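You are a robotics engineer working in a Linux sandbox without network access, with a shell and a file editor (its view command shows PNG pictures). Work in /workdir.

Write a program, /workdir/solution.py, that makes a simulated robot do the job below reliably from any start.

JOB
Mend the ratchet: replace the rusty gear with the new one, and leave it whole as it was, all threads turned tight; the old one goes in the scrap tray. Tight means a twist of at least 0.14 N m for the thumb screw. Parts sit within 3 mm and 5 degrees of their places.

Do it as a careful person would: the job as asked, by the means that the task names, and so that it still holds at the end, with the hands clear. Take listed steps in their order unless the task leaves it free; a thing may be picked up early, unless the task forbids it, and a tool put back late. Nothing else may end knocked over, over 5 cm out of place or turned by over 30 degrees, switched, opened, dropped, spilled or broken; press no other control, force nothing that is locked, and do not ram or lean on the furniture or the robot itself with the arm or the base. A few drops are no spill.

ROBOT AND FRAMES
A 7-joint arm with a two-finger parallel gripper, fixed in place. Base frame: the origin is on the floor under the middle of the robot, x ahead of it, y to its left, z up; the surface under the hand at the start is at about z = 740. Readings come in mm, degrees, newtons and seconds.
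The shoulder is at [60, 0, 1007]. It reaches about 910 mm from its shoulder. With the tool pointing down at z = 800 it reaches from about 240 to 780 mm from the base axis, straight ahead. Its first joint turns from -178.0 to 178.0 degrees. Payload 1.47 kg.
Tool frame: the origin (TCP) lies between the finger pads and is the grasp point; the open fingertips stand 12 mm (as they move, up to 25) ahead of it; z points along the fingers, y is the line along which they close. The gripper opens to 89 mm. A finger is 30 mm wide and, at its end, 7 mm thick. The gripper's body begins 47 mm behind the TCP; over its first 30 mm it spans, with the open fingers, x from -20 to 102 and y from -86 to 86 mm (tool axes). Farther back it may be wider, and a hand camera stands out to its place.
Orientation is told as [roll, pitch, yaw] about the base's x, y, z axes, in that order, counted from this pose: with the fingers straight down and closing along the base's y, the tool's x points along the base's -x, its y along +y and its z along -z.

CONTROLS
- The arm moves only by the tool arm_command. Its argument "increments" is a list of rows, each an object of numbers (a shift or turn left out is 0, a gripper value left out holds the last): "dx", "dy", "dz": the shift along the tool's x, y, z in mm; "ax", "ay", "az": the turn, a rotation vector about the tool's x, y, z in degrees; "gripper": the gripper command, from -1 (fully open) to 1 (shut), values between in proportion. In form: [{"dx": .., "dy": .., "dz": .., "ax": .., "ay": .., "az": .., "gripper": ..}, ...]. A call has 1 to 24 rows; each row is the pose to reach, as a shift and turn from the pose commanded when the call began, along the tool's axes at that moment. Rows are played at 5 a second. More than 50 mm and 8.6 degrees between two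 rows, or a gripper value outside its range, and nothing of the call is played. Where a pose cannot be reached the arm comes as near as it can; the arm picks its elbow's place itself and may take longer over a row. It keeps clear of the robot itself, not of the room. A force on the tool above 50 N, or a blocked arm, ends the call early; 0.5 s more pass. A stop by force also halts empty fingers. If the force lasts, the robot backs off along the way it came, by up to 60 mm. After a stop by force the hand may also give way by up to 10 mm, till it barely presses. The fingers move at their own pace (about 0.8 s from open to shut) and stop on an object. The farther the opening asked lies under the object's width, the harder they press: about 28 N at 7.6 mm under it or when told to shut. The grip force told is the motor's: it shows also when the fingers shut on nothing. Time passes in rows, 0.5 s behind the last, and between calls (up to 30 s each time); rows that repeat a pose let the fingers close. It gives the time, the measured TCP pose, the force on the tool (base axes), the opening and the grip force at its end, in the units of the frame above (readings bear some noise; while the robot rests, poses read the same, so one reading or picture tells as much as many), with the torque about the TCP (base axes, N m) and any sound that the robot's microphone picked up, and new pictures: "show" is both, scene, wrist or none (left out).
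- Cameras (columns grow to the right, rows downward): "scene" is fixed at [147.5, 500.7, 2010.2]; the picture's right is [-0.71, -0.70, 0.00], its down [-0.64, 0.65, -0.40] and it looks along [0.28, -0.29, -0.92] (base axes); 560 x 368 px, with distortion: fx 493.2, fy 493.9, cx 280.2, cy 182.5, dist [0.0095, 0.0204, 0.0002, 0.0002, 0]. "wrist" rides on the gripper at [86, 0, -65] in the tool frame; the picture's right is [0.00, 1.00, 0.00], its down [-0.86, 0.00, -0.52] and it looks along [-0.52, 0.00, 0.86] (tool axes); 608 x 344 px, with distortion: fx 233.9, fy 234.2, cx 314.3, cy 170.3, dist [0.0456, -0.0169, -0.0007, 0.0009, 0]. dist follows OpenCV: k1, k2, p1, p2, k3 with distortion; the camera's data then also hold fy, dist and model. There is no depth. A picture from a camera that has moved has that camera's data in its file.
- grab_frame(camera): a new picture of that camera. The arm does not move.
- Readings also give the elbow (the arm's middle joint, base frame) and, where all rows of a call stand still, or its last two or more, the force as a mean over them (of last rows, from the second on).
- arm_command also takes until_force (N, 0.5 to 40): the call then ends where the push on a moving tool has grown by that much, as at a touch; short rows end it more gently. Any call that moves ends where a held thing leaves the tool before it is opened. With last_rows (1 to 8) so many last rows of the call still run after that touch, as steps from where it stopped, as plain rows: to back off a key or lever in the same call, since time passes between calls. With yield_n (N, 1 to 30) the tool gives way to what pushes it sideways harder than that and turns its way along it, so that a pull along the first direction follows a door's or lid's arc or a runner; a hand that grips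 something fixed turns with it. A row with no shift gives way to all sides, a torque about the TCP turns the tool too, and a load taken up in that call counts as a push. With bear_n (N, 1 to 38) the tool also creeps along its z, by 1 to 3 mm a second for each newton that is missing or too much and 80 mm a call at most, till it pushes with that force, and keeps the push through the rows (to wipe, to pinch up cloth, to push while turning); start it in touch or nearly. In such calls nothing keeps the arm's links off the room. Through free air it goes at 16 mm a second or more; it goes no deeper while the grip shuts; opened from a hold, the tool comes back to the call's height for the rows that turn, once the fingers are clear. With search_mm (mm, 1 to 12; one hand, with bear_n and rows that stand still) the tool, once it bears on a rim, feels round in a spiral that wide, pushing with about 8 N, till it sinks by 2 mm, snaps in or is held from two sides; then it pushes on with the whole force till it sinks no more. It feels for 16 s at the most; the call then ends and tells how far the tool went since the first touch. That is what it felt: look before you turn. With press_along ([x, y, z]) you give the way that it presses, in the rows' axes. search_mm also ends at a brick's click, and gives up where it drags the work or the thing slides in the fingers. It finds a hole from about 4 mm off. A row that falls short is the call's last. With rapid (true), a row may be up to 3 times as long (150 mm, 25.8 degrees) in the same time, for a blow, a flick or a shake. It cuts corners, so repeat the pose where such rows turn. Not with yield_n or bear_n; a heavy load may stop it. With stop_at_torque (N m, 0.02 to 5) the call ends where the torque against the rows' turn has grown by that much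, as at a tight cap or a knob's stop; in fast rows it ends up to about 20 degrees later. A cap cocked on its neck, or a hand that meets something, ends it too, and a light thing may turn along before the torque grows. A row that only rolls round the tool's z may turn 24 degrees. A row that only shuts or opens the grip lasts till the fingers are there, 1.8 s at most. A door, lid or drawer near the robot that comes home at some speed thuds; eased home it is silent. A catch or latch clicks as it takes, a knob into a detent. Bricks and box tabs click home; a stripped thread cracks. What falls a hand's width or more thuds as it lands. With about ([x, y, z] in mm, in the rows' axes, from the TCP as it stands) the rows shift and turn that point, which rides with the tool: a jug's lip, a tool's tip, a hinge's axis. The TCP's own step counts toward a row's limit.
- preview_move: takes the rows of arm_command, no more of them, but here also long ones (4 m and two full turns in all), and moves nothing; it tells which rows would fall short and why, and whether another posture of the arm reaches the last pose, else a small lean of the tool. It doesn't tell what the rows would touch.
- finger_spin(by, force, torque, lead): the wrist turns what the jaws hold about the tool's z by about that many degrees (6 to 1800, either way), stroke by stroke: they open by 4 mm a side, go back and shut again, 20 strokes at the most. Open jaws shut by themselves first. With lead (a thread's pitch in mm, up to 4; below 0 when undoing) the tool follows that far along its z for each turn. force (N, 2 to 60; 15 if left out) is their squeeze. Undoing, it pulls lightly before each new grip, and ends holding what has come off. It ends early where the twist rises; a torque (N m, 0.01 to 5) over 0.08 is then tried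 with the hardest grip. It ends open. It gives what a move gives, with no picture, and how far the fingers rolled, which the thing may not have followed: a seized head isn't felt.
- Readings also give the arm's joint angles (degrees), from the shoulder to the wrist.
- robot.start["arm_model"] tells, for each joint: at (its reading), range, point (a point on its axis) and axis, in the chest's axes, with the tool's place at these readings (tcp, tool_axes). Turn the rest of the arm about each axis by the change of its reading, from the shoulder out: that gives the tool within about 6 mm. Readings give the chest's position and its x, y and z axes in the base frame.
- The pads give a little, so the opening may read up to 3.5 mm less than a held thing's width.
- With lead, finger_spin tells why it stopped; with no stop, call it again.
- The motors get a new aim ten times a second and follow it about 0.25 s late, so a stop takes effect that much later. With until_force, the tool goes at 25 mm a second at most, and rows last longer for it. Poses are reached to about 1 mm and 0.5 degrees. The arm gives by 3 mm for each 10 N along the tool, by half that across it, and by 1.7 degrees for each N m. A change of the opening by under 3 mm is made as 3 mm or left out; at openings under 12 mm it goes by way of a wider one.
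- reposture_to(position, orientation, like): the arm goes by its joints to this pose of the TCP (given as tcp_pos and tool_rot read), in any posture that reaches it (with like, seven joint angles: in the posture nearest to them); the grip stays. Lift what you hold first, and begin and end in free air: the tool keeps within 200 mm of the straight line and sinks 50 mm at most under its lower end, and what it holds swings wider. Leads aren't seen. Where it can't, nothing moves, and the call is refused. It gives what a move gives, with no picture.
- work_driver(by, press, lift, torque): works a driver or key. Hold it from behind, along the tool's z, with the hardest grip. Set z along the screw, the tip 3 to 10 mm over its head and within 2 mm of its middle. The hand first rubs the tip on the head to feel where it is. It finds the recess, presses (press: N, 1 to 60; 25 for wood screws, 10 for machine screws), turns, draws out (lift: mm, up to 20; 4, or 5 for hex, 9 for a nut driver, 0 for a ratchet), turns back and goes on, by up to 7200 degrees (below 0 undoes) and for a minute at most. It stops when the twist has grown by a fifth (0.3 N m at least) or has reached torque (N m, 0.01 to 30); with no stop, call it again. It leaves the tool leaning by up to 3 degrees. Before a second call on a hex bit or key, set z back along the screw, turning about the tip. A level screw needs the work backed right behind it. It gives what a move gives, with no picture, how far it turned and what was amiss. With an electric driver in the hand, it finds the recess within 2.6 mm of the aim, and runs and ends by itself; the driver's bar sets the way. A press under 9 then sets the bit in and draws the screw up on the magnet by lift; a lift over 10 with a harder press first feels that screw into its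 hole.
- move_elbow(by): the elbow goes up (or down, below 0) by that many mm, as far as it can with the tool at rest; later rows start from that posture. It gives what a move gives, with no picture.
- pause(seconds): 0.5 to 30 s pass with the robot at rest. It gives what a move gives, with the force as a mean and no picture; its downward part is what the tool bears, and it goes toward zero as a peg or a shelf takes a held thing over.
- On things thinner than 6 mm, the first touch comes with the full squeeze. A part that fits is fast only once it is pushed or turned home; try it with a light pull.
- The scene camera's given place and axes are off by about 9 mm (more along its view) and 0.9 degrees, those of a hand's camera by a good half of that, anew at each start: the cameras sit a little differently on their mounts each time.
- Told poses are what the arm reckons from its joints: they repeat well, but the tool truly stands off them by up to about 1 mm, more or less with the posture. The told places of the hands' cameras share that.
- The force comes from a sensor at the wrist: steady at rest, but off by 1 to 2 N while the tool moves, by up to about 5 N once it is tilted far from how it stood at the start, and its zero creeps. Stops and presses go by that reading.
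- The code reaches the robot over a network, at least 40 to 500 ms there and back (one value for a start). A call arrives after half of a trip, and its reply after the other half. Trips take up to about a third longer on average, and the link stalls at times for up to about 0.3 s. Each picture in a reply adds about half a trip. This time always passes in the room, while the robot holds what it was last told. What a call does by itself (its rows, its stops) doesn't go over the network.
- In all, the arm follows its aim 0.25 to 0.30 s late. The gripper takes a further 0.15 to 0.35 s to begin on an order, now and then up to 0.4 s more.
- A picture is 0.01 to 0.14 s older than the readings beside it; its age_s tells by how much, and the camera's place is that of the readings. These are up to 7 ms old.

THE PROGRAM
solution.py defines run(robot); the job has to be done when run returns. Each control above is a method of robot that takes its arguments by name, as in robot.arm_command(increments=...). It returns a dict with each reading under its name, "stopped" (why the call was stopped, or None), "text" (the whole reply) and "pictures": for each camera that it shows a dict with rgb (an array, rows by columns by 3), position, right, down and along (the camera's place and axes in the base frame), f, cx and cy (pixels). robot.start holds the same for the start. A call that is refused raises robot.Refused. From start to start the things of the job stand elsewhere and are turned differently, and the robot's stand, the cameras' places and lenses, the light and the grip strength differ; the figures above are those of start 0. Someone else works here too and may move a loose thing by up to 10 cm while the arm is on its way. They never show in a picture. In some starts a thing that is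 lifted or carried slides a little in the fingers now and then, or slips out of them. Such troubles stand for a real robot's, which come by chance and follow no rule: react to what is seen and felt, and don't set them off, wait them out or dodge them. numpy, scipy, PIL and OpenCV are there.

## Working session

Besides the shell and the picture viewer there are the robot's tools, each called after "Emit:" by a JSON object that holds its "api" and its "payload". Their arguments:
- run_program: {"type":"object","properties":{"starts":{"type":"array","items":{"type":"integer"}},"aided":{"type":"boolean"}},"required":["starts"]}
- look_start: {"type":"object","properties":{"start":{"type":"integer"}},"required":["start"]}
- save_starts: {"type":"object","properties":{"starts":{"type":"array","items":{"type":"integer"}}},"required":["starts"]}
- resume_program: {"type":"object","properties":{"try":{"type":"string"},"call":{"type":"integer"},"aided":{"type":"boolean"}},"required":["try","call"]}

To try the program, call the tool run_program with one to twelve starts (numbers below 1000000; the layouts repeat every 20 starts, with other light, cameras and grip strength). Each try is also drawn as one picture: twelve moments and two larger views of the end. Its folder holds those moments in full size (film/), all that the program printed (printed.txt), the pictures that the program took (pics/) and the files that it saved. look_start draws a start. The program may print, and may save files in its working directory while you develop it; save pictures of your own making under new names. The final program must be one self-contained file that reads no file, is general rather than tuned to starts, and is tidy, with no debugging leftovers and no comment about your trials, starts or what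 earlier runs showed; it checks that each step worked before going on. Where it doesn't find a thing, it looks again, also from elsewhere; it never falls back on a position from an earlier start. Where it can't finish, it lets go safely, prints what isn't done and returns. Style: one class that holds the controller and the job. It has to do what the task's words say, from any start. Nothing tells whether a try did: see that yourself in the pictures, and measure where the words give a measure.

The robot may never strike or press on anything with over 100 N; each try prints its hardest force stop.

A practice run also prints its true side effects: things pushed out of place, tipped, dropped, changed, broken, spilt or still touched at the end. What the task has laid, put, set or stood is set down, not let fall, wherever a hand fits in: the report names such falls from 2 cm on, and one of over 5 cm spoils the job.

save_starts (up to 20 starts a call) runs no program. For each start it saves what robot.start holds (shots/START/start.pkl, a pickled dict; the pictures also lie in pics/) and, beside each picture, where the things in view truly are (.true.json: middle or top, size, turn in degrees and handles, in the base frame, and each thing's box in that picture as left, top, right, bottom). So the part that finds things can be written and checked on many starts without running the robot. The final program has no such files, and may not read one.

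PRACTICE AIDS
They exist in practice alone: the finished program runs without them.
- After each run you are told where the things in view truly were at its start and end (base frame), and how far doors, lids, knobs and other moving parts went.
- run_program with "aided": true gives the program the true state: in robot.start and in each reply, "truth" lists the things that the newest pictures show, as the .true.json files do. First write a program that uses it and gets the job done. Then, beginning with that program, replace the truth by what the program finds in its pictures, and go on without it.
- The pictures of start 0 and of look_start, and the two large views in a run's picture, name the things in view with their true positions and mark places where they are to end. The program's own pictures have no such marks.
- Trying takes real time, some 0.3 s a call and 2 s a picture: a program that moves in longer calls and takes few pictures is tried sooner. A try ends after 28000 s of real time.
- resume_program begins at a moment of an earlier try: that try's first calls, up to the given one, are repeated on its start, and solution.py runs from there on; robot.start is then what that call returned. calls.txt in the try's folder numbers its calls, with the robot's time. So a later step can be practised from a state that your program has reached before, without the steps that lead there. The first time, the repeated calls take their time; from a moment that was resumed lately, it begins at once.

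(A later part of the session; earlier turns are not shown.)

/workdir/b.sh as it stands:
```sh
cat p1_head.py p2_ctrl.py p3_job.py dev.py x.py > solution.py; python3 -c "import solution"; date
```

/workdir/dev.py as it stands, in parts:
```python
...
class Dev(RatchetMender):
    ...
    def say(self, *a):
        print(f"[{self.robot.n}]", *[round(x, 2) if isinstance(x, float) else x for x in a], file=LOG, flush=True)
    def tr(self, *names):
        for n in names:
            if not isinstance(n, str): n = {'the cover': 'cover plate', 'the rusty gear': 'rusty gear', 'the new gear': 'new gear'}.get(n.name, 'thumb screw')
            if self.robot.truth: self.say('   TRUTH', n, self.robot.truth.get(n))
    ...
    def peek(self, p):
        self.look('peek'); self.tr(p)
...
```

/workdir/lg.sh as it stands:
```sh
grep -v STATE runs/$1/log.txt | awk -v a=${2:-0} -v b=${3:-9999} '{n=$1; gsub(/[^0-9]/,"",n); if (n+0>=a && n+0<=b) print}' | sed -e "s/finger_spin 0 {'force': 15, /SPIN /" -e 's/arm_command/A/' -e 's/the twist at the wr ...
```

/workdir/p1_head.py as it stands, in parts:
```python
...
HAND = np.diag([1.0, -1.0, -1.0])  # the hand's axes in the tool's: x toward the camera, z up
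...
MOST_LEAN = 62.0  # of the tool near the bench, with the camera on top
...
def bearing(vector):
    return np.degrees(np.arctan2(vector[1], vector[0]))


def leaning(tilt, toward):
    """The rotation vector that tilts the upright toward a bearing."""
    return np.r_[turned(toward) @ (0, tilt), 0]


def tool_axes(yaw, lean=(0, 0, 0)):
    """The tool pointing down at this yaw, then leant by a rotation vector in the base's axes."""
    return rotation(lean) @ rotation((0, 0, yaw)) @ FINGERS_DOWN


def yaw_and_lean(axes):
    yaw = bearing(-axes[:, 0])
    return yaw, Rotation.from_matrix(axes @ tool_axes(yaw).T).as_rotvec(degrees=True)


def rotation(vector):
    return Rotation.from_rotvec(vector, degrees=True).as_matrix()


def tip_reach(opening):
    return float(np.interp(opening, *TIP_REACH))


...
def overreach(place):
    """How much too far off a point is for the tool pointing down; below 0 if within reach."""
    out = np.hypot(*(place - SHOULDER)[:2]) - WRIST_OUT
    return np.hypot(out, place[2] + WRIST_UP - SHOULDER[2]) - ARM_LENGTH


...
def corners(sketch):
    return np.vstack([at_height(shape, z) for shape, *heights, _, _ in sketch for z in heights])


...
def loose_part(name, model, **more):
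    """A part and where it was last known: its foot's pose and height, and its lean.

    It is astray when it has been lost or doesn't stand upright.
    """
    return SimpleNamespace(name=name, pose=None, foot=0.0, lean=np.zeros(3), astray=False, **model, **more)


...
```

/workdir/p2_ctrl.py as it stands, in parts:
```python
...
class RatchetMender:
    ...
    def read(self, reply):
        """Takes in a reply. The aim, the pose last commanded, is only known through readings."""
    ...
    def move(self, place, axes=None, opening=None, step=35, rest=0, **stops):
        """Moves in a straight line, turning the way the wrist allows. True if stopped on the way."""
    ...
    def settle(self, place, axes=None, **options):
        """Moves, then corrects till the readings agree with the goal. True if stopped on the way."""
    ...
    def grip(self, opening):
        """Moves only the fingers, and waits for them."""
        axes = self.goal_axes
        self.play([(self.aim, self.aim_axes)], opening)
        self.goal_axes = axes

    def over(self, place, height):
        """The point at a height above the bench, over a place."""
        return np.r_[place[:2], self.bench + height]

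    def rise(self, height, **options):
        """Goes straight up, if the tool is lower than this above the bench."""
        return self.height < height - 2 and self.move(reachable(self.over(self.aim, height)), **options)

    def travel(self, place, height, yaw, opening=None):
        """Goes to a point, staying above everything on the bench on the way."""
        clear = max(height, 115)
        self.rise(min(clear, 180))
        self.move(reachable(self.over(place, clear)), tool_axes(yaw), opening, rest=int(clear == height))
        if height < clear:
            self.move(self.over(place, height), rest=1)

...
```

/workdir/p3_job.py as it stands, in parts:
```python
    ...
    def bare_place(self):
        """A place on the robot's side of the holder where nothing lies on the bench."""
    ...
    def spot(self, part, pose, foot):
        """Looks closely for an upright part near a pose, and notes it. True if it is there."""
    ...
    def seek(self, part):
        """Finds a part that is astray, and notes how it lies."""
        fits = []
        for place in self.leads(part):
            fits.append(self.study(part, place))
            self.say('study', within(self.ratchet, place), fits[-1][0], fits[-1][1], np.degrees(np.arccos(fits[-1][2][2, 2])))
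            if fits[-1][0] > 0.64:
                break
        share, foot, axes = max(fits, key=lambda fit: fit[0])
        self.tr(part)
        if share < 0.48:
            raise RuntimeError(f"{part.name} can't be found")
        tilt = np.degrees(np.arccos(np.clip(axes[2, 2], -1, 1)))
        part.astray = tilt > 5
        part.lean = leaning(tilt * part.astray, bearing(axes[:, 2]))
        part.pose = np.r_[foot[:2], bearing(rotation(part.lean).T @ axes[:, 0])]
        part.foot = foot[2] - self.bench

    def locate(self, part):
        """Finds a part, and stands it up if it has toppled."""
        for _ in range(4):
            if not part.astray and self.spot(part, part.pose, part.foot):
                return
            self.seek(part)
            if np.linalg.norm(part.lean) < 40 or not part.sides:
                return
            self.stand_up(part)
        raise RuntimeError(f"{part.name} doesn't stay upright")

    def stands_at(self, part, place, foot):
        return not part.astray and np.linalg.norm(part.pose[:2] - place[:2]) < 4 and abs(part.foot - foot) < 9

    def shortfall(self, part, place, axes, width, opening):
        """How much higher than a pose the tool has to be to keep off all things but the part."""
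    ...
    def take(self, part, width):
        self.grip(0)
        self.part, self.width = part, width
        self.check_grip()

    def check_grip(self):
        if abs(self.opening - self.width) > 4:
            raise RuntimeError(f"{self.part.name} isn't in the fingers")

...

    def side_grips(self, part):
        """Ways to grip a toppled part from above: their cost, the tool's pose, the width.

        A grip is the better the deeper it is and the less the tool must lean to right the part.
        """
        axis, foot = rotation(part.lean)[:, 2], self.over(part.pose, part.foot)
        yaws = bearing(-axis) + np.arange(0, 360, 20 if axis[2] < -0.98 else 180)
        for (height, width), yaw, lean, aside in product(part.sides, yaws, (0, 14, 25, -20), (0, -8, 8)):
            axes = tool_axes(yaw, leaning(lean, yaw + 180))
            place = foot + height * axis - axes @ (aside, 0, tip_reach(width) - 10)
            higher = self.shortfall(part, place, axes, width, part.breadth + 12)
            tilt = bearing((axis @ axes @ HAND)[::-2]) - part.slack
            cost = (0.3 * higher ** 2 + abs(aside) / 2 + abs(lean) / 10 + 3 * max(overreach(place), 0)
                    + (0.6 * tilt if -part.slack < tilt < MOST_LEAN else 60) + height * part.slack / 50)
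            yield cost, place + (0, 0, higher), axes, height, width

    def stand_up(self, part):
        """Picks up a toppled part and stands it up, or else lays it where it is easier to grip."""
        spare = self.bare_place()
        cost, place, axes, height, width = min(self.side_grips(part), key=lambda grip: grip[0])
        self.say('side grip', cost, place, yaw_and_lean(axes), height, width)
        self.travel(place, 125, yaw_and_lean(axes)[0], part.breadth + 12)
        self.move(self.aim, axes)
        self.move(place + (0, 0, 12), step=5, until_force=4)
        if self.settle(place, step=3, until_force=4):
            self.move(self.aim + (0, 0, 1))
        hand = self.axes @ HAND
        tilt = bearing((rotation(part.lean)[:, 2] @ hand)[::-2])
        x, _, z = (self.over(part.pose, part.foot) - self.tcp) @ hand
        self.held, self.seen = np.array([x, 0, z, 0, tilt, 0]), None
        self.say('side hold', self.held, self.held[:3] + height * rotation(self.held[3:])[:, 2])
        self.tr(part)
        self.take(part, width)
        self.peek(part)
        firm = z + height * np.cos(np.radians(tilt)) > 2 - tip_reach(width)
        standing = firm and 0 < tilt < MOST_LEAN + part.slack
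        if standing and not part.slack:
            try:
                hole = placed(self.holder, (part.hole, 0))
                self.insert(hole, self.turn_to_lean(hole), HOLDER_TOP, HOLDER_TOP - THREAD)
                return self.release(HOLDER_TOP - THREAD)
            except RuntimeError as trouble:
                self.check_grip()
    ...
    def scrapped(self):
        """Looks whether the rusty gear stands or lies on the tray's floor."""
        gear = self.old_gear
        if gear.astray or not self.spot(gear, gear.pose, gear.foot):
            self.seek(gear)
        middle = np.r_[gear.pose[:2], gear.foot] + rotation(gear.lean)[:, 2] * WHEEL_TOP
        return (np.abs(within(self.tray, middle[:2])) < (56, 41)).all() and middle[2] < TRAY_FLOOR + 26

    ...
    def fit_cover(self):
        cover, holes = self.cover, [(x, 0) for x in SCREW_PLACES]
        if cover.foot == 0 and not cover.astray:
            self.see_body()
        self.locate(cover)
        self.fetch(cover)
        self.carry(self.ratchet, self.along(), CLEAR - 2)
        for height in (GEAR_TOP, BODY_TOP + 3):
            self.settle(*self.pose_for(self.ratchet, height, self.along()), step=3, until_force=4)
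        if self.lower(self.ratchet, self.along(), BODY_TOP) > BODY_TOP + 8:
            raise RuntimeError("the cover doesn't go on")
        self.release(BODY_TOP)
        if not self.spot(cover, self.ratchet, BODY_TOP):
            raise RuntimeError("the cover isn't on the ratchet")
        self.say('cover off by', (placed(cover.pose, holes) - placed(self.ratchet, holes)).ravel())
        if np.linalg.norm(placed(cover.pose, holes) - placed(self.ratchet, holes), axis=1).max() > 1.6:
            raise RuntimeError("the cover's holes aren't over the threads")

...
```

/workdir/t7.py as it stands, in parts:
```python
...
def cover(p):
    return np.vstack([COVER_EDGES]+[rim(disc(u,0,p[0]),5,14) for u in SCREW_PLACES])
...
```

```bash
cd /workdir && grep -E "^\[" runs/025_start14/log.txt | grep -v STATE | awk '/DROP/{f=1} f' | grep -v -E "in hand|clutter" | cut -c1-260 | head -120
```

```text
[76] DROP the outer thumb screw 0.26
[76] TROUBLE take_out the outer thumb screw isn't in the fingers
[77]    TRUTH thumb screw [([568.0, -116.0, 748.0], -58.0, 75), ([680.0, -162.0, 791.0], -90.0, 0)]
[79]    TRUTH thumb screw [([568.0, -116.0, 748.0], -58.0, 75), ([680.0, -162.0, 791.0], -90.0, 0)]
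[86] study [ 164.29 -114.27] 0.42 [ 544.65 -269.64  741.8 ] 8.05
[96] leads [ 164.29 -114.27] [array([   9., -105.]), array([-45.,   1.])]
[103] study [   9. -105.] 0.75 [ 548.82 -122.3   742.64] 75.89
[103]    TRUTH thumb screw [([568.0, -116.0, 748.0], -58.0, 75), ([680.0, -162.0, 791.0], -90.0, 0)]
[107] side grip 64.0 [ 588.51 -112.11  766.13] (np.float64(-165.59238384616782), array([0., 0., 0.])) 34 21.0
[114] side hold [-41.34   0.   -23.53   0.    75.79   0.  ] [ -8.38   0.   -15.19]
[114]    TRUTH thumb screw [([568.0, -116.0, 748.0], -58.0, 75), ([680.0, -162.0, 791.0], -90.0, 0)]
[116]    TRUTH thumb screw [([568.0, -116.0, 748.0], -59.0, 75), ([680.0, -162.0, 791.0], -90.0, 0)]
[118] TROUBLE take_out the outer thumb screw isn't in the fingers
[119]    TRUTH thumb screw [([586.0, -94.0, 760.0], 21.0, 180), ([680.0, -162.0, 791.0], -90.0, 0)]
[121]    TRUTH thumb screw [([586.0, -94.0, 760.0], 21.0, 180), ([680.0, -162.0, 791.0], -90.0, 0)]
[129] study [ 219.3 -238.9] 0.3 [ 476.22 -287.54  772.6 ] 33.97
[139] leads [ 219.3 -238.9] [array([ -9., -95.]), array([-45.,   1.])]
[146] study [ -9. -95.] 0.68 [585.69 -96.55 780.91] 178.52
[146]    TRUTH thumb screw [([586.0, -94.0, 760.0], 21.0, 180), ([680.0, -162.0, 791.0], -90.0, 0)]
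[150] side grip 64.76 [585.25 -95.79 766.1 ] (np.float64(-60.493534840827806), array([ 0.,  0., -0.])) 34 21.0
[155] side hold [ -0.91   0.    14.8    0.   178.42   0.  ] [  0.03   0.   -19.18]
[155]    TRUTH thumb screw [([586.0, -94.0, 760.0], 21.0, 180), ([680.0, -162.0, 791.0], -90.0, 0)]
[157]    TRUTH thumb screw [([586.0, -94.0, 760.0], 21.0, 179), ([680.0, -162.0, 791.0], -90.0, 0)]
[165] lowered [ 469.12 -300.91    4.67] 0
[165]    TRUTH thumb screw [([483.0, -286.0, 762.0], -49.0, 118), ([680.0, -162.0, 791.0], -90.0, 0)]
[175] study [ 190.61 -210.02] 0.76 [ 459.74 -309.21  742.69] 75.46
[175]    TRUTH thumb screw [([473.0, -294.0, 748.0], -42.0, 75), ([680.0, -162.0, 791.0], -90.0, 0)]
[179] side grip 37.64 [ 481.74 -285.86  770.08] (np.float64(-133.30408162421344), array([-18.19,  17.15,   0.  ])) 34 21.0
[186] side hold [-17.4    0.   -39.2    0.    50.36   0.  ] [  8.78   0.   -17.51]
[186]    TRUTH thumb screw [([473.0, -294.0, 748.0], -42.0, 75), ([680.0, -162.0, 791.0], -90.0, 0)]
[188]    TRUTH thumb screw [([473.0, -294.0, 748.0], -42.0, 75), ([680.0, -162.0, 791.0], -90.0, 0)]
[199] lowered [ 564.66 -275.83    9.44] 8.0
[199]    TRUTH thumb screw [([564.0, -276.0, 768.0], -36.0, 0), ([680.0, -162.0, 791.0], -90.0, 0)]
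[204] spot the outer thumb screw [ 563.5  -276.59   44.69] 1.0
[204]    TRUTH thumb screw [([564.0, -275.0, 768.0], -36.0, 0), ([680.0, -162.0, 791.0], -90.0, 0)]
[204] DONE take_out
[211]    TRUTH thumb screw [([564.0, -275.0, 768.0], -36.0, 0), ([680.0, -162.0, 791.0], -90.0, 0)]
[239]    TRUTH thumb screw [([564.0, -275.0, 768.0], -36.0, 0), ([681.0, -161.0, 805.0], -39.0, 0)]
[243] DROP the inner thumb screw 0.79
[243] TROUBLE take_out the inner thumb screw isn't in the fingers
[244]    TRUTH thumb screw [([565.0, -275.0, 768.0], -36.0, 0), ([591.0, -283.0, 748.0], 32.0, 75)]
[246]    TRUTH thumb screw [([565.0, -275.0, 768.0], -36.0, 0), ([591.0, -283.0, 748.0], 32.0, 75)]
[253] study [ 226.05 -114.13] 0.46 [ 592.61 -282.01  745.71] 56.91
[263] leads [ 226.05 -114.13] [array([185., -87.]), array([ 155., -121.]), array([53., -3.]), array([-45.,   1.])]
[270] study [185. -87.] 0.67 [ 584.8  -265.87  742.06] 74.84
[270]    TRUTH thumb screw [([565.0, -275.0, 768.0], -36.0, 0), ([591.0, -283.0, 748.0], 32.0, 75)]
[274] side grip 179.36 [ 594.96 -297.08  786.1 ] (np.float64(108.03416890133721), array([0., 0., 0.])) 34 21.0
[281] side hold [-32.47   0.   -44.34   0.    74.84   0.  ] [  0.35   0.   -35.45]
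[281]    TRUTH thumb screw [([565.0, -275.0, 768.0], -36.0, 0), ([591.0, -283.0, 748.0], 32.0, 75)]
[282] TROUBLE take_out the inner thumb screw isn't in the fingers
[283]    TRUTH thumb screw [([565.0, -275.0, 768.0], -36.0, 0), ([591.0, -283.0, 748.0], 32.0, 76)]
[287]    TRUTH thumb screw [([565.0, -275.0, 768.0], -36.0, 0), ([589.0, -283.0, 748.0], 36.0, 76)]
[295] study [155.4  -94.41] 0.54 [ 599.53 -293.77  740.81] 24.36
[305] leads [155.4  -94.41] [array([ 153., -121.]), array([185., -89.]), array([53., -3.]), array([-45.,   1.])]
[312] study [ 153. -121.] 0.55 [ 583.76 -264.92  743.25] 79.62
[320] study [185. -89.] 0.53 [ 580.57 -266.86  742.94] 75.27
[328] study [53. -3.] 0.51 [ 630.06 -121.15  755.57] 36.47
[336] study [-45.   1.] 0.46 [ 634.21 -103.63  759.45] 39.62
[344] study [0. 0.] 0.51 [682.05 -90.86 761.09] 36.83
[344]    TRUTH thumb screw [([565.0, -275.0, 768.0], -36.0, 0), ([589.0, -283.0, 748.0], 36.0, 76)]
[348] side grip 198.99 [ 591.64 -297.42  786.1 ] (np.float64(103.63695245646579), array([0., 0., 0.])) 34 21.0
[353] side hold [-33.07   0.   -43.06   0.    79.42   0.  ] [  0.35   0.   -36.82]
[353]    TRUTH thumb screw [([565.0, -275.0, 768.0], -36.0, 0), ([589.0, -283.0, 748.0], 36.0, 76)]
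[354] TROUBLE take_out the inner thumb screw isn't in the fingers
[355]    TRUTH thumb screw [([565.0, -275.0, 768.0], -36.0, 0), ([589.0, -283.0, 748.0], 35.0, 76)]
[359]    TRUTH thumb screw [([565.0, -275.0, 768.0], -36.0, 0), ([589.0, -282.0, 748.0], 36.0, 75)]
[367] study [154.27 -95.42] 0.55 [ 594.24 -291.11  739.67] 23.8
[377] leads [154.27 -95.42] [array([ 153., -123.]), array([183., -89.]), array([53., -3.]), array([ 271., -283.]), array([-45.,   1.]), array([ 137., -329.]), array([ 183., -329.]), array([ 229., -329.]), array([  67., -329.]), array([ 347., -267.]), array([ 2
[384] study [ 153. -123.] 0.59 [ 584.55 -264.48  742.45] 77.56
[392] study [183. -89.] 0.56 [ 597.14 -300.93  745.21] 35.76
[400] study [53. -3.] 0.47 [ 651.88 -128.56  742.47] 31.21
[408] study [ 271. -283.] 0.43 [ 386.65 -333.59  745.01] 39.82
[416] study [-45.   1.] 0.46 [689.18 -50.4  772.89] 41.53
[424] study [ 137. -329.] 0.34 [ 391.53 -200.08  760.86] 44.67
[432] study [ 183. -329.] 0.3 [ 314.4  -264.03  746.07] 31.58
[440] study [ 229. -329.] 0.35 [ 376.29 -333.68  774.71] 112.51
[448] study [0. 0.] 0.51 [ 697.3  -107.45  760.5 ] 32.19
[448]    TRUTH thumb screw [([565.0, -275.0, 768.0], -36.0, 0), ([589.0, -282.0, 748.0], 36.0, 75)]
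[452] side grip 197.82 [ 592.9  -304.82  786.1 ] (np.float64(101.68396789861777), array([0., 0., 0.])) 34 21.0
[459] side hold [-41.14   0.   -44.82   0.    77.46   0.  ] [ -7.95   0.   -37.43]
[459]    TRUTH thumb screw [([565.0, -275.0, 768.0], -36.0, 0), ([589.0, -282.0, 748.0], 36.0, 75)]
[460] TROUBLE take_out the inner thumb screw isn't in the fingers
[461]    TRUTH thumb screw [([565.0, -275.0, 768.0], -36.0, 0), ([589.0, -282.0, 748.0], 35.0, 76)]
[465]    TRUTH thumb screw [([565.0, -275.0, 768.0], -36.0, 0), ([590.0, -282.0, 748.0], 34.0, 76)]
[473] study [153.33 -94.93] 0.6 [ 594.56 -291.4   739.76] 23.78
[483] leads [153.33 -94.93] [array([ 153., -121.]), array([185., -89.]), array([53., -5.]), array([-45.,   1.]), array([ 271., -329.]), array([ 321., -303.]), array([ 385., -311.])]
[490] study [ 153. -121.] 0.61 [ 583.95 -264.39  743.87] 79.14
[498] study [185. -89.] 0.57 [ 581.05 -266.55  741.96] 75.14
[506] study [53. -5.] 0.48 [ 635.26 -121.78  755.65] 32.69
[514] study [-45.   1.] 0.44 [ 634.33 -105.57  757.96] 38.65
[522] study [ 271. -329.] 0.38 [ 395.45 -333.91  740.  ] 33.61
[530] study [ 321. -303.] 0.35 [ 396.2  -459.54  753.75] 34.36
[538] study [ 385. -311.] 0.35 [ 366.65 -492.82  748.33] 37.2
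[546] study [0. 0.] 0.51 [687.41 -90.71 763.05] 40.19
[546]    TRUTH thumb screw [([565.0, -275.0, 768.0], -36.0, 0), ([590.0, -282.0, 748.0], 34.0, 76)]
[550] side grip 191.56 [ 593.72 -304.62  786.1 ] (np.float64(103.65309937802189), array([0., 0., 0.])) 34 21.0
[554] side hold [-41.25   0.   -42.02   0.    79.14   0.  ] [ -7.86   0.   -35.62]
[554]    TRUTH thumb screw [([565.0, -275.0, 768.0], -36.0, 0), ([590.0, -282.0, 748.0], 34.0, 76)]
[555] TROUBLE take_out the inner thumb screw isn't in the fingers
[556]    TRUTH thumb screw [([565.0, -275.0, 768.0], -36.0, 0), ([590.0, -282.0, 748.0], 33.0, 77)]
[560]    TRUTH thumb screw [([565.0, -275.0, 768.0], -36.0, 0), ([590.0, -282.0, 748.0], 34.0, 76)]
```

View /workdir/runs/025_start14/film.png

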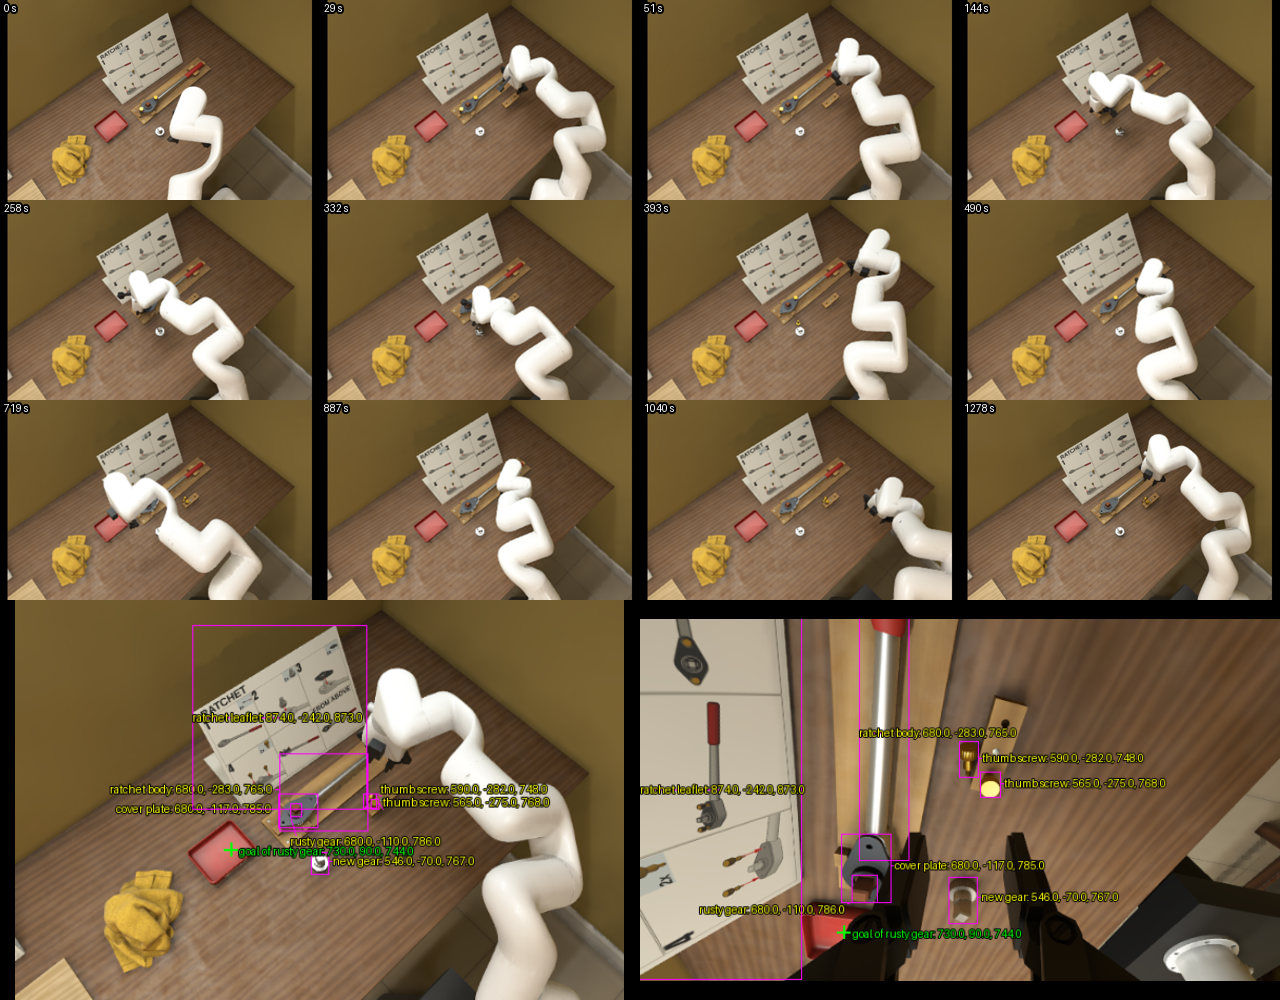

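```bash
cd /workdir && sh lg.sh 025_start14 107 119 200; for r in 5 19; do echo == $r; grep -E "^\[" runs/025_start$r/log.txt | grep -v STATE | awk '/DROP/{f=1} f' | grep -E "DROP|TROUBLE|DONE|study|side|lowered|searched|room" | sed -e 's/np.float64//' | cut -c1-170; done
```

```text
[107] clutter 7.19039
[107] clutter 11.160686
[107] clutter 6.0827627
[107] side grip 64 [ 588.51 -112.11  766.13] (np.float64(-165.59238384616782), array([0., 0., 0.])) 34 21
    #108 A 15 {} t327 [588.6, -112, 865.2] [0.1, 0, -165.9] F[0, 0.6, 0.1] T0.01 w32.6/0.1 j-11.8,-29.6 e1265
    #109 A 1 {} t327.8 [588.8, -112.3, 866.2] [0.1, 0.1, -165.4] F[-0.3, 0.3, 0.2] T0.01 w32.6/0 j-11.7,-30 e1265
    #110 A 18 {uf: 4} t332.1 [589, -112.7, 778.3] [0.1, 0, -165.4] F[-0.5, 0.5, 0.4] T0 w32.6/0.1 j-12,-32.7 e1238
    #111 A 6 {uf: 4} t333.9 [588.7, -111.5, 765.7] [0.1, 0, -165.4] F[-0.4, 0.2, 0.2] T0 w32.6/0 j-11.6,-32.9 e1233
    #112 A 2 {uf: 4} t334.9 [588.8, -111.7, 766] [0.1, 0.1, -166] F[-0.1, 0.5, 0.3] T0 w32.6/0.2 j-11.8,-32.5 e1233
    #113 A 2 {uf: 4} t335.9 [588.3, -111.6, 766.2] [-0.1, -0.1, -165.6] F[-0.2, -0.1, -0.2] T-0.01 w32.6/0.1 j-11.6,-32.9 e1233
    #114 A 2 {uf: 4} t337 [589, -112.4, 766.1] [-0.1, -0.1, -165.6] F[-0.3, 0.4, 0.1] T0.01 w32.6/0.1 j-11.6,-32.9 e1233
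[114] side hold [-41.34   0.   -23.53   0.    75.79   0.  ] [ -8.38   0.   -15.19]
[114] T scr [([568, -116, 748], -58, 75), ([680, -162, 791], -90, 0)]
    #115 A 1 {} t338.4 [589, -112.4, 766.1] [-0.1, -0.1, -165.6] F[-0.2, 0.5, -0.1] T0.01 w20.8/28.6 j-11.6,-32.9 e1233
[116] T scr [([568, -116, 748], -59, 75), ([680, -162, 791], -90, 0)]
    #117 A 3 {} t340 [588, -112.6, 865.4] [-0.1, 0.1, -165.6] F[-0.1, 0.2, -0.4] T0.01 w0/22.5 j-13.3,-30.5 e1265 stopped in row 3: the held thing left the tool; the commanded pose is now the measured
    #118 A 8 {} t342.2 [469, -300.8, 865.1] [0.1, 0, -135.2] F[-0.2, 0.5, 0.2] T0.01 w0/22.6 j-17.2,-85.1 e1278
[118] TROUBLE take_out the outer scr isn't in the fingers
[119] T scr [([586, -94, 760], 21, 180), ([680, -162, 791], -90, 0)]
== 5
[77] DROP the outer thumb screw 0.95
[77] TROUBLE take_out the outer thumb screw isn't in the fingers
[87] study [ 164.59 -115.25] 0.77 [ 672.33 -270.16  740.67] 73.92
[91] side grip 170.58 [ 651.88 -264.43  781.62] ((164.36396108704167), array([ 3.77, 13.48,  0.  ])) 34 21.0
[98] side hold [ 30.89   0.   -34.55   0.   -88.02   0.  ] [ -3.09   0.   -33.37]
[99] TROUBLE take_out the outer thumb screw isn't in the fingers
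[112] study [210.78 -58.01] 0.78 [ 672.31 -274.9   742.37] 76.55
[116] side grip 42.82 [ 640.09 -273.72  771.67] ((-2.101266494140589), array([ -0.92, -24.98,  -0.  ])) 34 21.0
[121] side hold [-13.9    0.   -45.85   0.    51.45   0.  ] [ 12.69   0.   -24.67]
[132] lowered [ 520.77 -250.9    -1.55] 0
[142] study [ 190.34 -209.88] 0.71 [ 517.33 -254.35  742.47] 75.41
[146] side grip 37.7 [ 540.34 -232.01  769.98] ((-135.83493972053344), array([-17.42,  17.93,   0.  ])) 34 21.0
[150] side hold [-17.76   0.   -38.37   0.    50.51   0.  ] [  8.48   0.   -16.75]
[161] lowered [ 614.74 -225.14    9.66] 8.0
[166] DONE take_out
[197] DROP the inner thumb screw 0.62
[197] TROUBLE take_out the inner thumb screw isn't in the fingers
[207] study [ 224.46 -115.93] 0.47 [ 660.68 -226.17  743.09] 73.9
[224] study [187. -77.] 0.79 [ 665.72 -215.78  742.58] 74.57
[228] side grip 65.15 [ 657.16 -246.56  778.6 ] ((74.45434833596296), array([24.09, -6.7 , -0.  ])) 34 21.0
[232] side hold [-13.1    0.   -47.46   0.    49.47   0.  ] [ 12.74   0.   -25.37]
[243] lowered [ 521.37 -250.46   -3.21] 0
[253] study [ 189.9  -209.28] 0.68 [ 513.45 -256.09  741.81] 74.04
[257] side grip 36.75 [ 536.95 -234.57  769.98] ((-137.52593658479543), array([-16.88,  18.44,  -0.  ])) 34 21.0
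[264] side hold [-16.78   0.   -39.21   0.    48.94   0.  ] [  8.85   0.   -16.88]
[278] lowered [ 615.17 -284.28    9.44] 8.0
[283] DONE take_out
[288] room [0, 0, 0, 0, 0, 0, 0]
[298] DROP the cover 0.21
[298] TROUBLE take_cover_off the cover isn't in the fingers
[313] study [ 190.39 -209.05] 0.16 [ 561.18 -237.91  796.64] 21.46
[330] study [ 81. -71.] 0.79 [650.32 -93.88 745.82] 10.34
[330] room [0, 0, 0, 0, 0, 0, 0]
[343] lowered [ 520.8  -250.31    0.42] 0
[345] DONE take_cover_off
[348] room [0, 0, 0, 0]
[361] DROP the rusty gear 0.21
[361] TROUBLE scrap_old_gear the rusty gear isn't in the fingers
[374] study [-193.76   30.47] 0.3 [747.76 155.89 764.51] 104.02
[391] study [-39.  -3.] 0.34 [697.    16.67 759.46] 66.67
[399] study [ -7. -37.] 0.36 [729.09 -73.33 773.49] 116.05
[407] study [ 9. 29.] 0.48 [728.98 -54.58 774.07] 40.28
[415] study [ 31. -11.] 0.56 [728.93 -52.37 775.13] 47.81
[423] study [75. -1.] 0.34 [ 727.94 -104.31  770.67] 28.66
[431] study [ 153. -209.] 0.3 [ 511.42 -220.22  772.03] 116.5
[439] study [ 167. -117.] 0.33 [ 611.12 -222.92  740.49] 4.58
[447] study [ 245. -209.] 0.29 [ 504.95 -285.92  765.42] 96.59
[455] study [0. 0.] 0.5 [730.42 -50.8  775.87] 50.17
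[463] study [-7.21 -0.79] 0.5 [729.27 -50.99 775.99] 50.19
[480] study [-39.  -3.] 0.3 [743.07 -22.93 775.  ] 110.01
[488] study [ 9. 29.] 0.37 [729.68 -49.26 776.97] 69.47
[496] study [ -7. -37.] 0.36 [741.67 -67.19 780.62] 106.66
[504] study [ 31. -11.] 0.56 [728.72 -52.61 775.15] 47.65
[512] study [75. -1.] 0.33 [ 728.15 -104.    770.16] 27.22
[520] study [ 151. -209.] 0.3 [ 524.6  -257.1   771.16] 110.68
[528] study [ 173. -249.] 0.33 [ 497.35 -235.1   760.99] 102.94
[536] study [ 167. -117.] 0.32 [ 618.06 -212.33  754.04] 29.31
[544] study [0. 0.] 0.45 [729.94 -52.14 774.48] 50.3
[548] side grip 26.17 [731.99 -94.37 821.25] ((94.47626020739095), array([24.92,  1.95, -0.  ])) 48 22.0
[552] side hold [-18.73   0.   -59.46   0.    22.75   0.  ] [ -0.17   0.   -15.2 ]
[562] lowered [ 520.85 -400.74    0.91] 0
[572] study [ 340.17 -210.5 ] 0.71 [ 522.11 -400.37  739.99] 0.65
[572] room [0, 0, 0, 0]
[598] lowered [767.8  116.03   5.03] 4.0
[605] DONE scrap_old_gear
[609] room [0, 0, 0, 0]
[622] DROP the new gear 0.26
[622] TROUBLE fit_new_gear the new gear isn't in the fingers
[635] study [-0.31  0.16] 0.31 [720.18 -20.84 791.38] 108.95
[652] study [-1. -5.] 0.35 [727.06 -40.26 773.43] 118.02
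[660] study [25. 33.] 0.33 [729.73 -49.58 776.96] 106.11
[668] study [-45.   5.] 0.3 [730.98 -29.42 780.02] 112.03
[676] study [45. -9.] 0.36 [ 721.57 -120.95  800.63] 112.57
[684] study [-19.  43.] 0.3 [718.83 -68.62 781.48] 115.01
[692] study [ -95. -107.] 0.78 [620.98  41.54 739.68] 0.42
[692] room [0, 0, 0, 0]
[713] lowered [729.79 -60.62  17.78] 19.0
[717] DONE fit_new_gear
[721] room [0, 0, 0, 0, 0, 0, 0]
[742] lowered [729.7  -60.89  38.2 ] 38.0
[747] DONE fit_cover
[749] room [0, 0, 0, 0, 0, 0, 0]
[763] lowered [ 729.73 -111.86   37.3 ] 37.0
[765] DONE start_screw
[767] room [0, 0, 0, 0, 0, 0, 0]
[784] lowered [729.34 -18.61  37.3 ] 37.0
[786] DONE start_screw
[813] DONE tighten
[833] DONE tighten
== 19
[73] DROP the outer thumb screw 0.76
[73] TROUBLE take_out the outer thumb screw isn't in the fingers
[83] study [ 164.59 -115.97] 0.76 [ 345.4  -449.85  780.63] 178.44
[87] side grip 66.23 [ 344.5  -449.63  766.4 ] ((-13.406834181299795), array([0., 0., 0.])) 34 21.0
[94] side hold [ -0.91   0.    14.23   0.   178.34   0.  ] [  0.07   0.   -19.76]
[105] lowered [ 226.14 -439.93    4.46] 0
[115] study [ 190.69 -210.07] 0.77 [ 211.91 -439.52  742.63] 75.47
[119] side grip 38.06 [ 244.   -439.5   770.38] ((-179.95903133733324), array([-0.02, 25.  ,  0.  ])) 34 21.0
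[126] side hold [-16.9    0.   -38.73   0.    50.67   0.  ] [  9.4    0.   -17.18]
[137] lowered [ 311.2  -487.67   10.36] 8.0
[142] DONE take_out
[180] DROP the inner thumb screw 0.99
[180] TROUBLE take_out the inner thumb screw isn't in the fingers
[190] study [ 225.11 -116.14] 0.53 [ 319.67 -522.92  756.06] 99.47
[207] study [209. -85.] 0.78 [ 329.48 -525.24  743.33] 76.61
[211] side grip 179.98 [ 302.23 -543.99  786.4 ] ((34.53261604196822), array([0., 0., 0.])) 34 21.0
[215] side hold [-33.4    0.   -42.83   0.    76.51   0.  ] [ -0.33   0.   -34.9 ]
[216] TROUBLE take_out the inner thumb screw isn't in the fingers
[229] study [178.73 -76.61] 0.71 [ 328.99 -524.07  743.  ] 77.63
[233] side grip 191.23 [ 299.59 -539.52  786.4 ] ((27.728911083018623), array([ 0.,  0., -0.])) 34 21.0
[237] side hold [-33.1    0.   -43.3    0.    77.63   0.  ] [  0.11   0.   -36.01]
[238] TROUBLE take_out the inner thumb screw isn't in the fingers
[251] study [177.79 -78.21] 0.79 [ 331.12 -527.35  742.84] 75.38
[255] side grip 69.31 [ 307.87 -549.44  779.  ] ((43.53950954579242), array([ 17.22, -18.12,   0.  ])) 34 21.0
[262] side hold [-13.55   0.   -45.73   0.    50.28   0.  ] [ 12.6   0.  -24. ]
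[272] lowered [ 226.5  -439.8    -1.19] 0
[282] study [ 190.35 -209.91] 0.75 [ 219.46 -439.66  742.97] 75.61
[286] side grip 37.84 [ 251.56 -439.38  770.38] ((-179.49289328745115), array([-0.22, 25.  ,  0.  ])) 34 21.0
[290] side hold [-17.66   0.   -38.55   0.    50.71   0.  ] [  8.66   0.   -17.02]
[304] lowered [ 269.21 -530.06    9.95] 8.0
[309] DONE take_out
[314] room [0, 0, 0, 0, 0, 0, 0]
[324] DROP the cover 0.52
[324] TROUBLE take_cover_off the cover isn't in the fingers
[339] study [ 189.61 -210.01] 0.21 [ 261.24 -456.37  790.15] 25.79
[356] study [ 113. -107.] 0.86 [ 399.98 -436.62  739.81] 1.02
[356] room [(7.1), 0, 0, np.float64(7.1), np.float64(7.1), 0, 0]
[372] lowered [ 226.71 -439.84   -1.54] 0
[374] DONE take_cover_off
[377] room [0, 0, 0, 0]
[387] DROP the rusty gear 0.53
[387] TROUBLE scrap_old_gear the rusty gear isn't in the fingers
[400] study [-169.22   13.46] 0.28 [ 614.21 -323.25  774.47] 108.82
[417] study [-167.   13.] 0.28 [ 604.7  -308.67  768.28] 33.06
[425] study [-135.  -19.] 0.65 [ 564.79 -384.62  767.27] 107.65
[433] study [-86.89  -8.36] 0.73 [ 564.21 -384.72  766.5 ] 107.14
[437] side grip 105.98 [ 565.14 -377.7   793.91] ((-97.52328212694789), array([-24.78,   3.27,   0.  ])) 9 44.0
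[442] side hold [  5.28   0.   -27.65   0.    82.24   0.  ] [ 14.19   0.   -26.43]
[452] lowered [ 121.95 -546.45    0.27] 0
[462] study [ 339.7  -209.16] 0.66 [ 132.77 -541.32  766.1 ] 109.35
[466] side grip 41.35 [ 146.99 -541.88  775.43] ((177.75755387767953), array([ 0.98, 24.98, -0.  ])) 9 44.0
[473] side hold [ -9.85   0.   -14.79   0.    84.55   0.  ] [ -0.89   0.   -13.94]
[483] lowered [ 317.94 -334.1     0.18] 0
[493] study [  50.91 -219.31] 0.76 [ 311.45 -334.07  740.56] 0.56
[493] room [0, 0, 0, 0]
[508] lowered [ 646.71 -340.64    4.96] 4.0
[515] DONE scrap_old_gear
[519] room [0, 0, 0, 0]
[529] DROP the new gear 0.83
[529] TROUBLE fit_new_gear the new gear isn't in the fingers
[542] study [-0.32  0.31] 0.38 [ 525.49 -433.94  773.15] 105.72
[559] study [-1. -7.] 0.37 [ 480.28 -432.36  773.36] 108.47
[567] study [25. 31.] 0.38 [ 516.9  -444.43  778.47] 106.38
[575] study [-45.   3.] 0.37 [ 528.66 -374.11  788.17] 104.97
[583] study [-19.  41.] 0.34 [ 581.38 -426.95  769.52] 112.12
[591] study [ 45. -11.] 0.38 [ 496.07 -466.8   772.97] 108.8
[599] study [ -1. -77.] 0.76 [ 451.54 -399.28  739.81] 0.61
[599] room [0, 0, 0, 0]
[620] lowered [ 509.75 -452.55   18.61] 19.0
[624] DONE fit_new_gear
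[628] room [0, 0, 0, 0, 0, 0, 0]
[645] lowered [ 509.52 -451.77   38.5 ] 38.0
[650] DONE fit_cover
[652] room [0, 0, 0, 0, 0, 0, 0]
[669] lowered [ 472.78 -488.77   36.9 ] 37.0
[671] DONE start_screw
[673] room [0, 0, 0, 0, 0, 0, 0]
[690] lowered [ 539.36 -422.29   37.  ] 37.0
[692] DONE start_screw
[709] DONE tighten
[730] DONE tighten
```

```bash
cd /workdir && python3 - <<'E'
s=open('p3_job.py').read()
a=s.index("    def side_grips(self, part):"); b=s.index("        firm = z + height")
s=s[:a]+'''    def side_grips(self, part):
        """Ways to grip a toppled part from above, by its sides or by its two ends.

        A grip costs the less the deeper it is and the less the tool must lean to right the part.
        """
        axis, foot = rotation(part.lean)[:, 2], self.over(part.pose, part.foot)
        length = corners(part.sketch)[:, 2].max()
        grips = [(*side, part.breadth, turn) for side in part.sides
                 for turn in range(0, 360, 20 if axis[2] < -0.98 else 180)]
        grips += [(length / 2, length, length, turn) for turn in (90, 270) if abs(axis[2]) < 0.5]
        for (height, width, span, turn), lean, aside in product(grips, (0, 14, 25, -20), (0, -8, 8, -14, 14)):
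            yaw = bearing(-axis) + turn
            axes = tool_axes(yaw, leaning(lean, yaw + 180))
            place = foot + height * axis - axes @ (aside, 0, tip_reach(width) - 10)
            higher = self.shortfall(part, place, axes, width, span + 12)
            tilt = 90 + part.slack if span == length else bearing((axis @ axes @ HAND)[::-2])
            cost = (0.3 * higher ** 2 + aside ** 2 / 16 + abs(lean) / 10 + 3 * max(overreach(place), 0)
                    + (0.6 * (tilt - part.slack) if 0 < tilt < MOST_LEAN + part.slack else 60)
                    + height * part.slack / 50 + 15 * (span == length))
            yield cost, place + (0, 0, higher), axes, height, width, span, tilt

    def stand_up(self, part):
        """Picks up a toppled part and stands it up, or else lays it where it is easier to grip."""
        spare = self.bare_place()
        cost, place, axes, height, width, span, tilt = min(self.side_grips(part), key=lambda grip: grip[0])
        self.say('side grip', cost, place, yaw_and_lean(axes), height, width, tilt)
        part.astray = True
        self.travel(place, 125, yaw_and_lean(axes)[0], span + 12)
        self.move(self.aim, axes)
        self.move(place + (0, 0, 12), step=5, until_force=4)
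        if self.settle(place, step=3, until_force=4):
            self.move(self.aim + (0, 0, 1))
        x, _, z = (self.over(part.pose, part.foot) - self.tcp) @ self.axes @ HAND
        self.held, self.seen = np.array([x, 0, z, 0, tilt, 0]), None
        self.say('side hold', self.held, self.held[:3] + height * rotation(self.held[3:])[:, 2])
        self.tr(part)
        self.take(part, width)
        self.peek(part)
        self.rise(125, step=12)
        self.check_grip()
'''+s[b:]
s=s.replace('''        tilt = np.degrees(np.arccos(np.clip(axes[2, 2], -1, 1)))
        part.astray = tilt > 5
        part.lean = leaning(tilt * part.astray, bearing(axes[:, 2]))
''','''        tilt = np.degrees(np.arccos(np.clip(axes[2, 2], -1, 1)))
        part.astray, part.lean = False, leaning(tilt * (tilt > 5), bearing(axes[:, 2]))
''')
s=s.replace('''    def locate(self, part):
        """Finds a part, and stands it up if it has toppled."""
        for _ in range(4):
            if not part.astray and self.spot(part, part.pose, part.foot):
                return
            self.seek(part)
            if np.linalg.norm(part.lean) < 40 or not part.sides:
                return
''','''    def find(self, part):
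        """Brings what is known of a part up to date."""
        if part.astray or not (part.lean.any() or self.spot(part, part.pose, part.foot)):
            self.seek(part)

    def locate(self, part):
        """Finds a part, and stands it up if it has toppled."""
        for _ in range(4):
            self.find(part)
            if np.linalg.norm(part.lean) < 40 or not part.sides:
                return
''')
s=s.replace('''        return not part.astray and np.linalg.norm(part.pose[:2] - place[:2]) < 4 and abs(part.foot - foot) < 9
''','''        upright = not part.astray and not part.lean.any()
        return upright and np.linalg.norm(part.pose[:2] - place[:2]) < 4 and abs(part.foot - foot) < 9
''')
s=s.replace('''        if gear.astray or not self.spot(gear, gear.pose, gear.foot):
            self.seek(gear)
''','''        self.find(gear)
''')
s=s.replace('''        if cover.foot == 0 and not cover.astray:
''','''        if cover.foot == 0 and not cover.astray:
''')
open('p3_job.py','w').write(s)
s=open('p1_head.py').read()
s=s.replace('''    It is astray when it has been lost or doesn't stand upright.
''','''    It is astray when it has to be sought.
''')
open('p1_head.py','w').write(s)
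E
grep -n "astray" p3_job.py
```

```text
82:                part.astray = True
84:        part.pose, part.foot, part.lean, part.astray = fitted, foot, np.zeros(3), False
115:        """Finds a part that is astray, and notes how it lies."""
127:        part.astray, part.lean = False, leaning(tilt * (tilt > 5), bearing(axes[:, 2]))
133:        if part.astray or not (part.lean.any() or self.spot(part, part.pose, part.foot)):
146:        upright = not part.astray and not part.lean.any()
200:            part.astray = True
303:    def release(self, foot, astray=False):
307:        part.foot, part.lean, part.astray = foot, np.zeros(3), astray
321:            self.release(part.foot, astray=True)
323:            self.part, part.astray, part.pose = None, True, np.r_[self.foot[:2], 0]
356:        part.astray = True
399:        self.release(0, astray=True)
507:        if cover.foot == 0 and not cover.astray:
532:        screw.pose, screw.foot, screw.lean, screw.astray = self.seat_of(screw), THREAD_START, np.zeros(3), False
```

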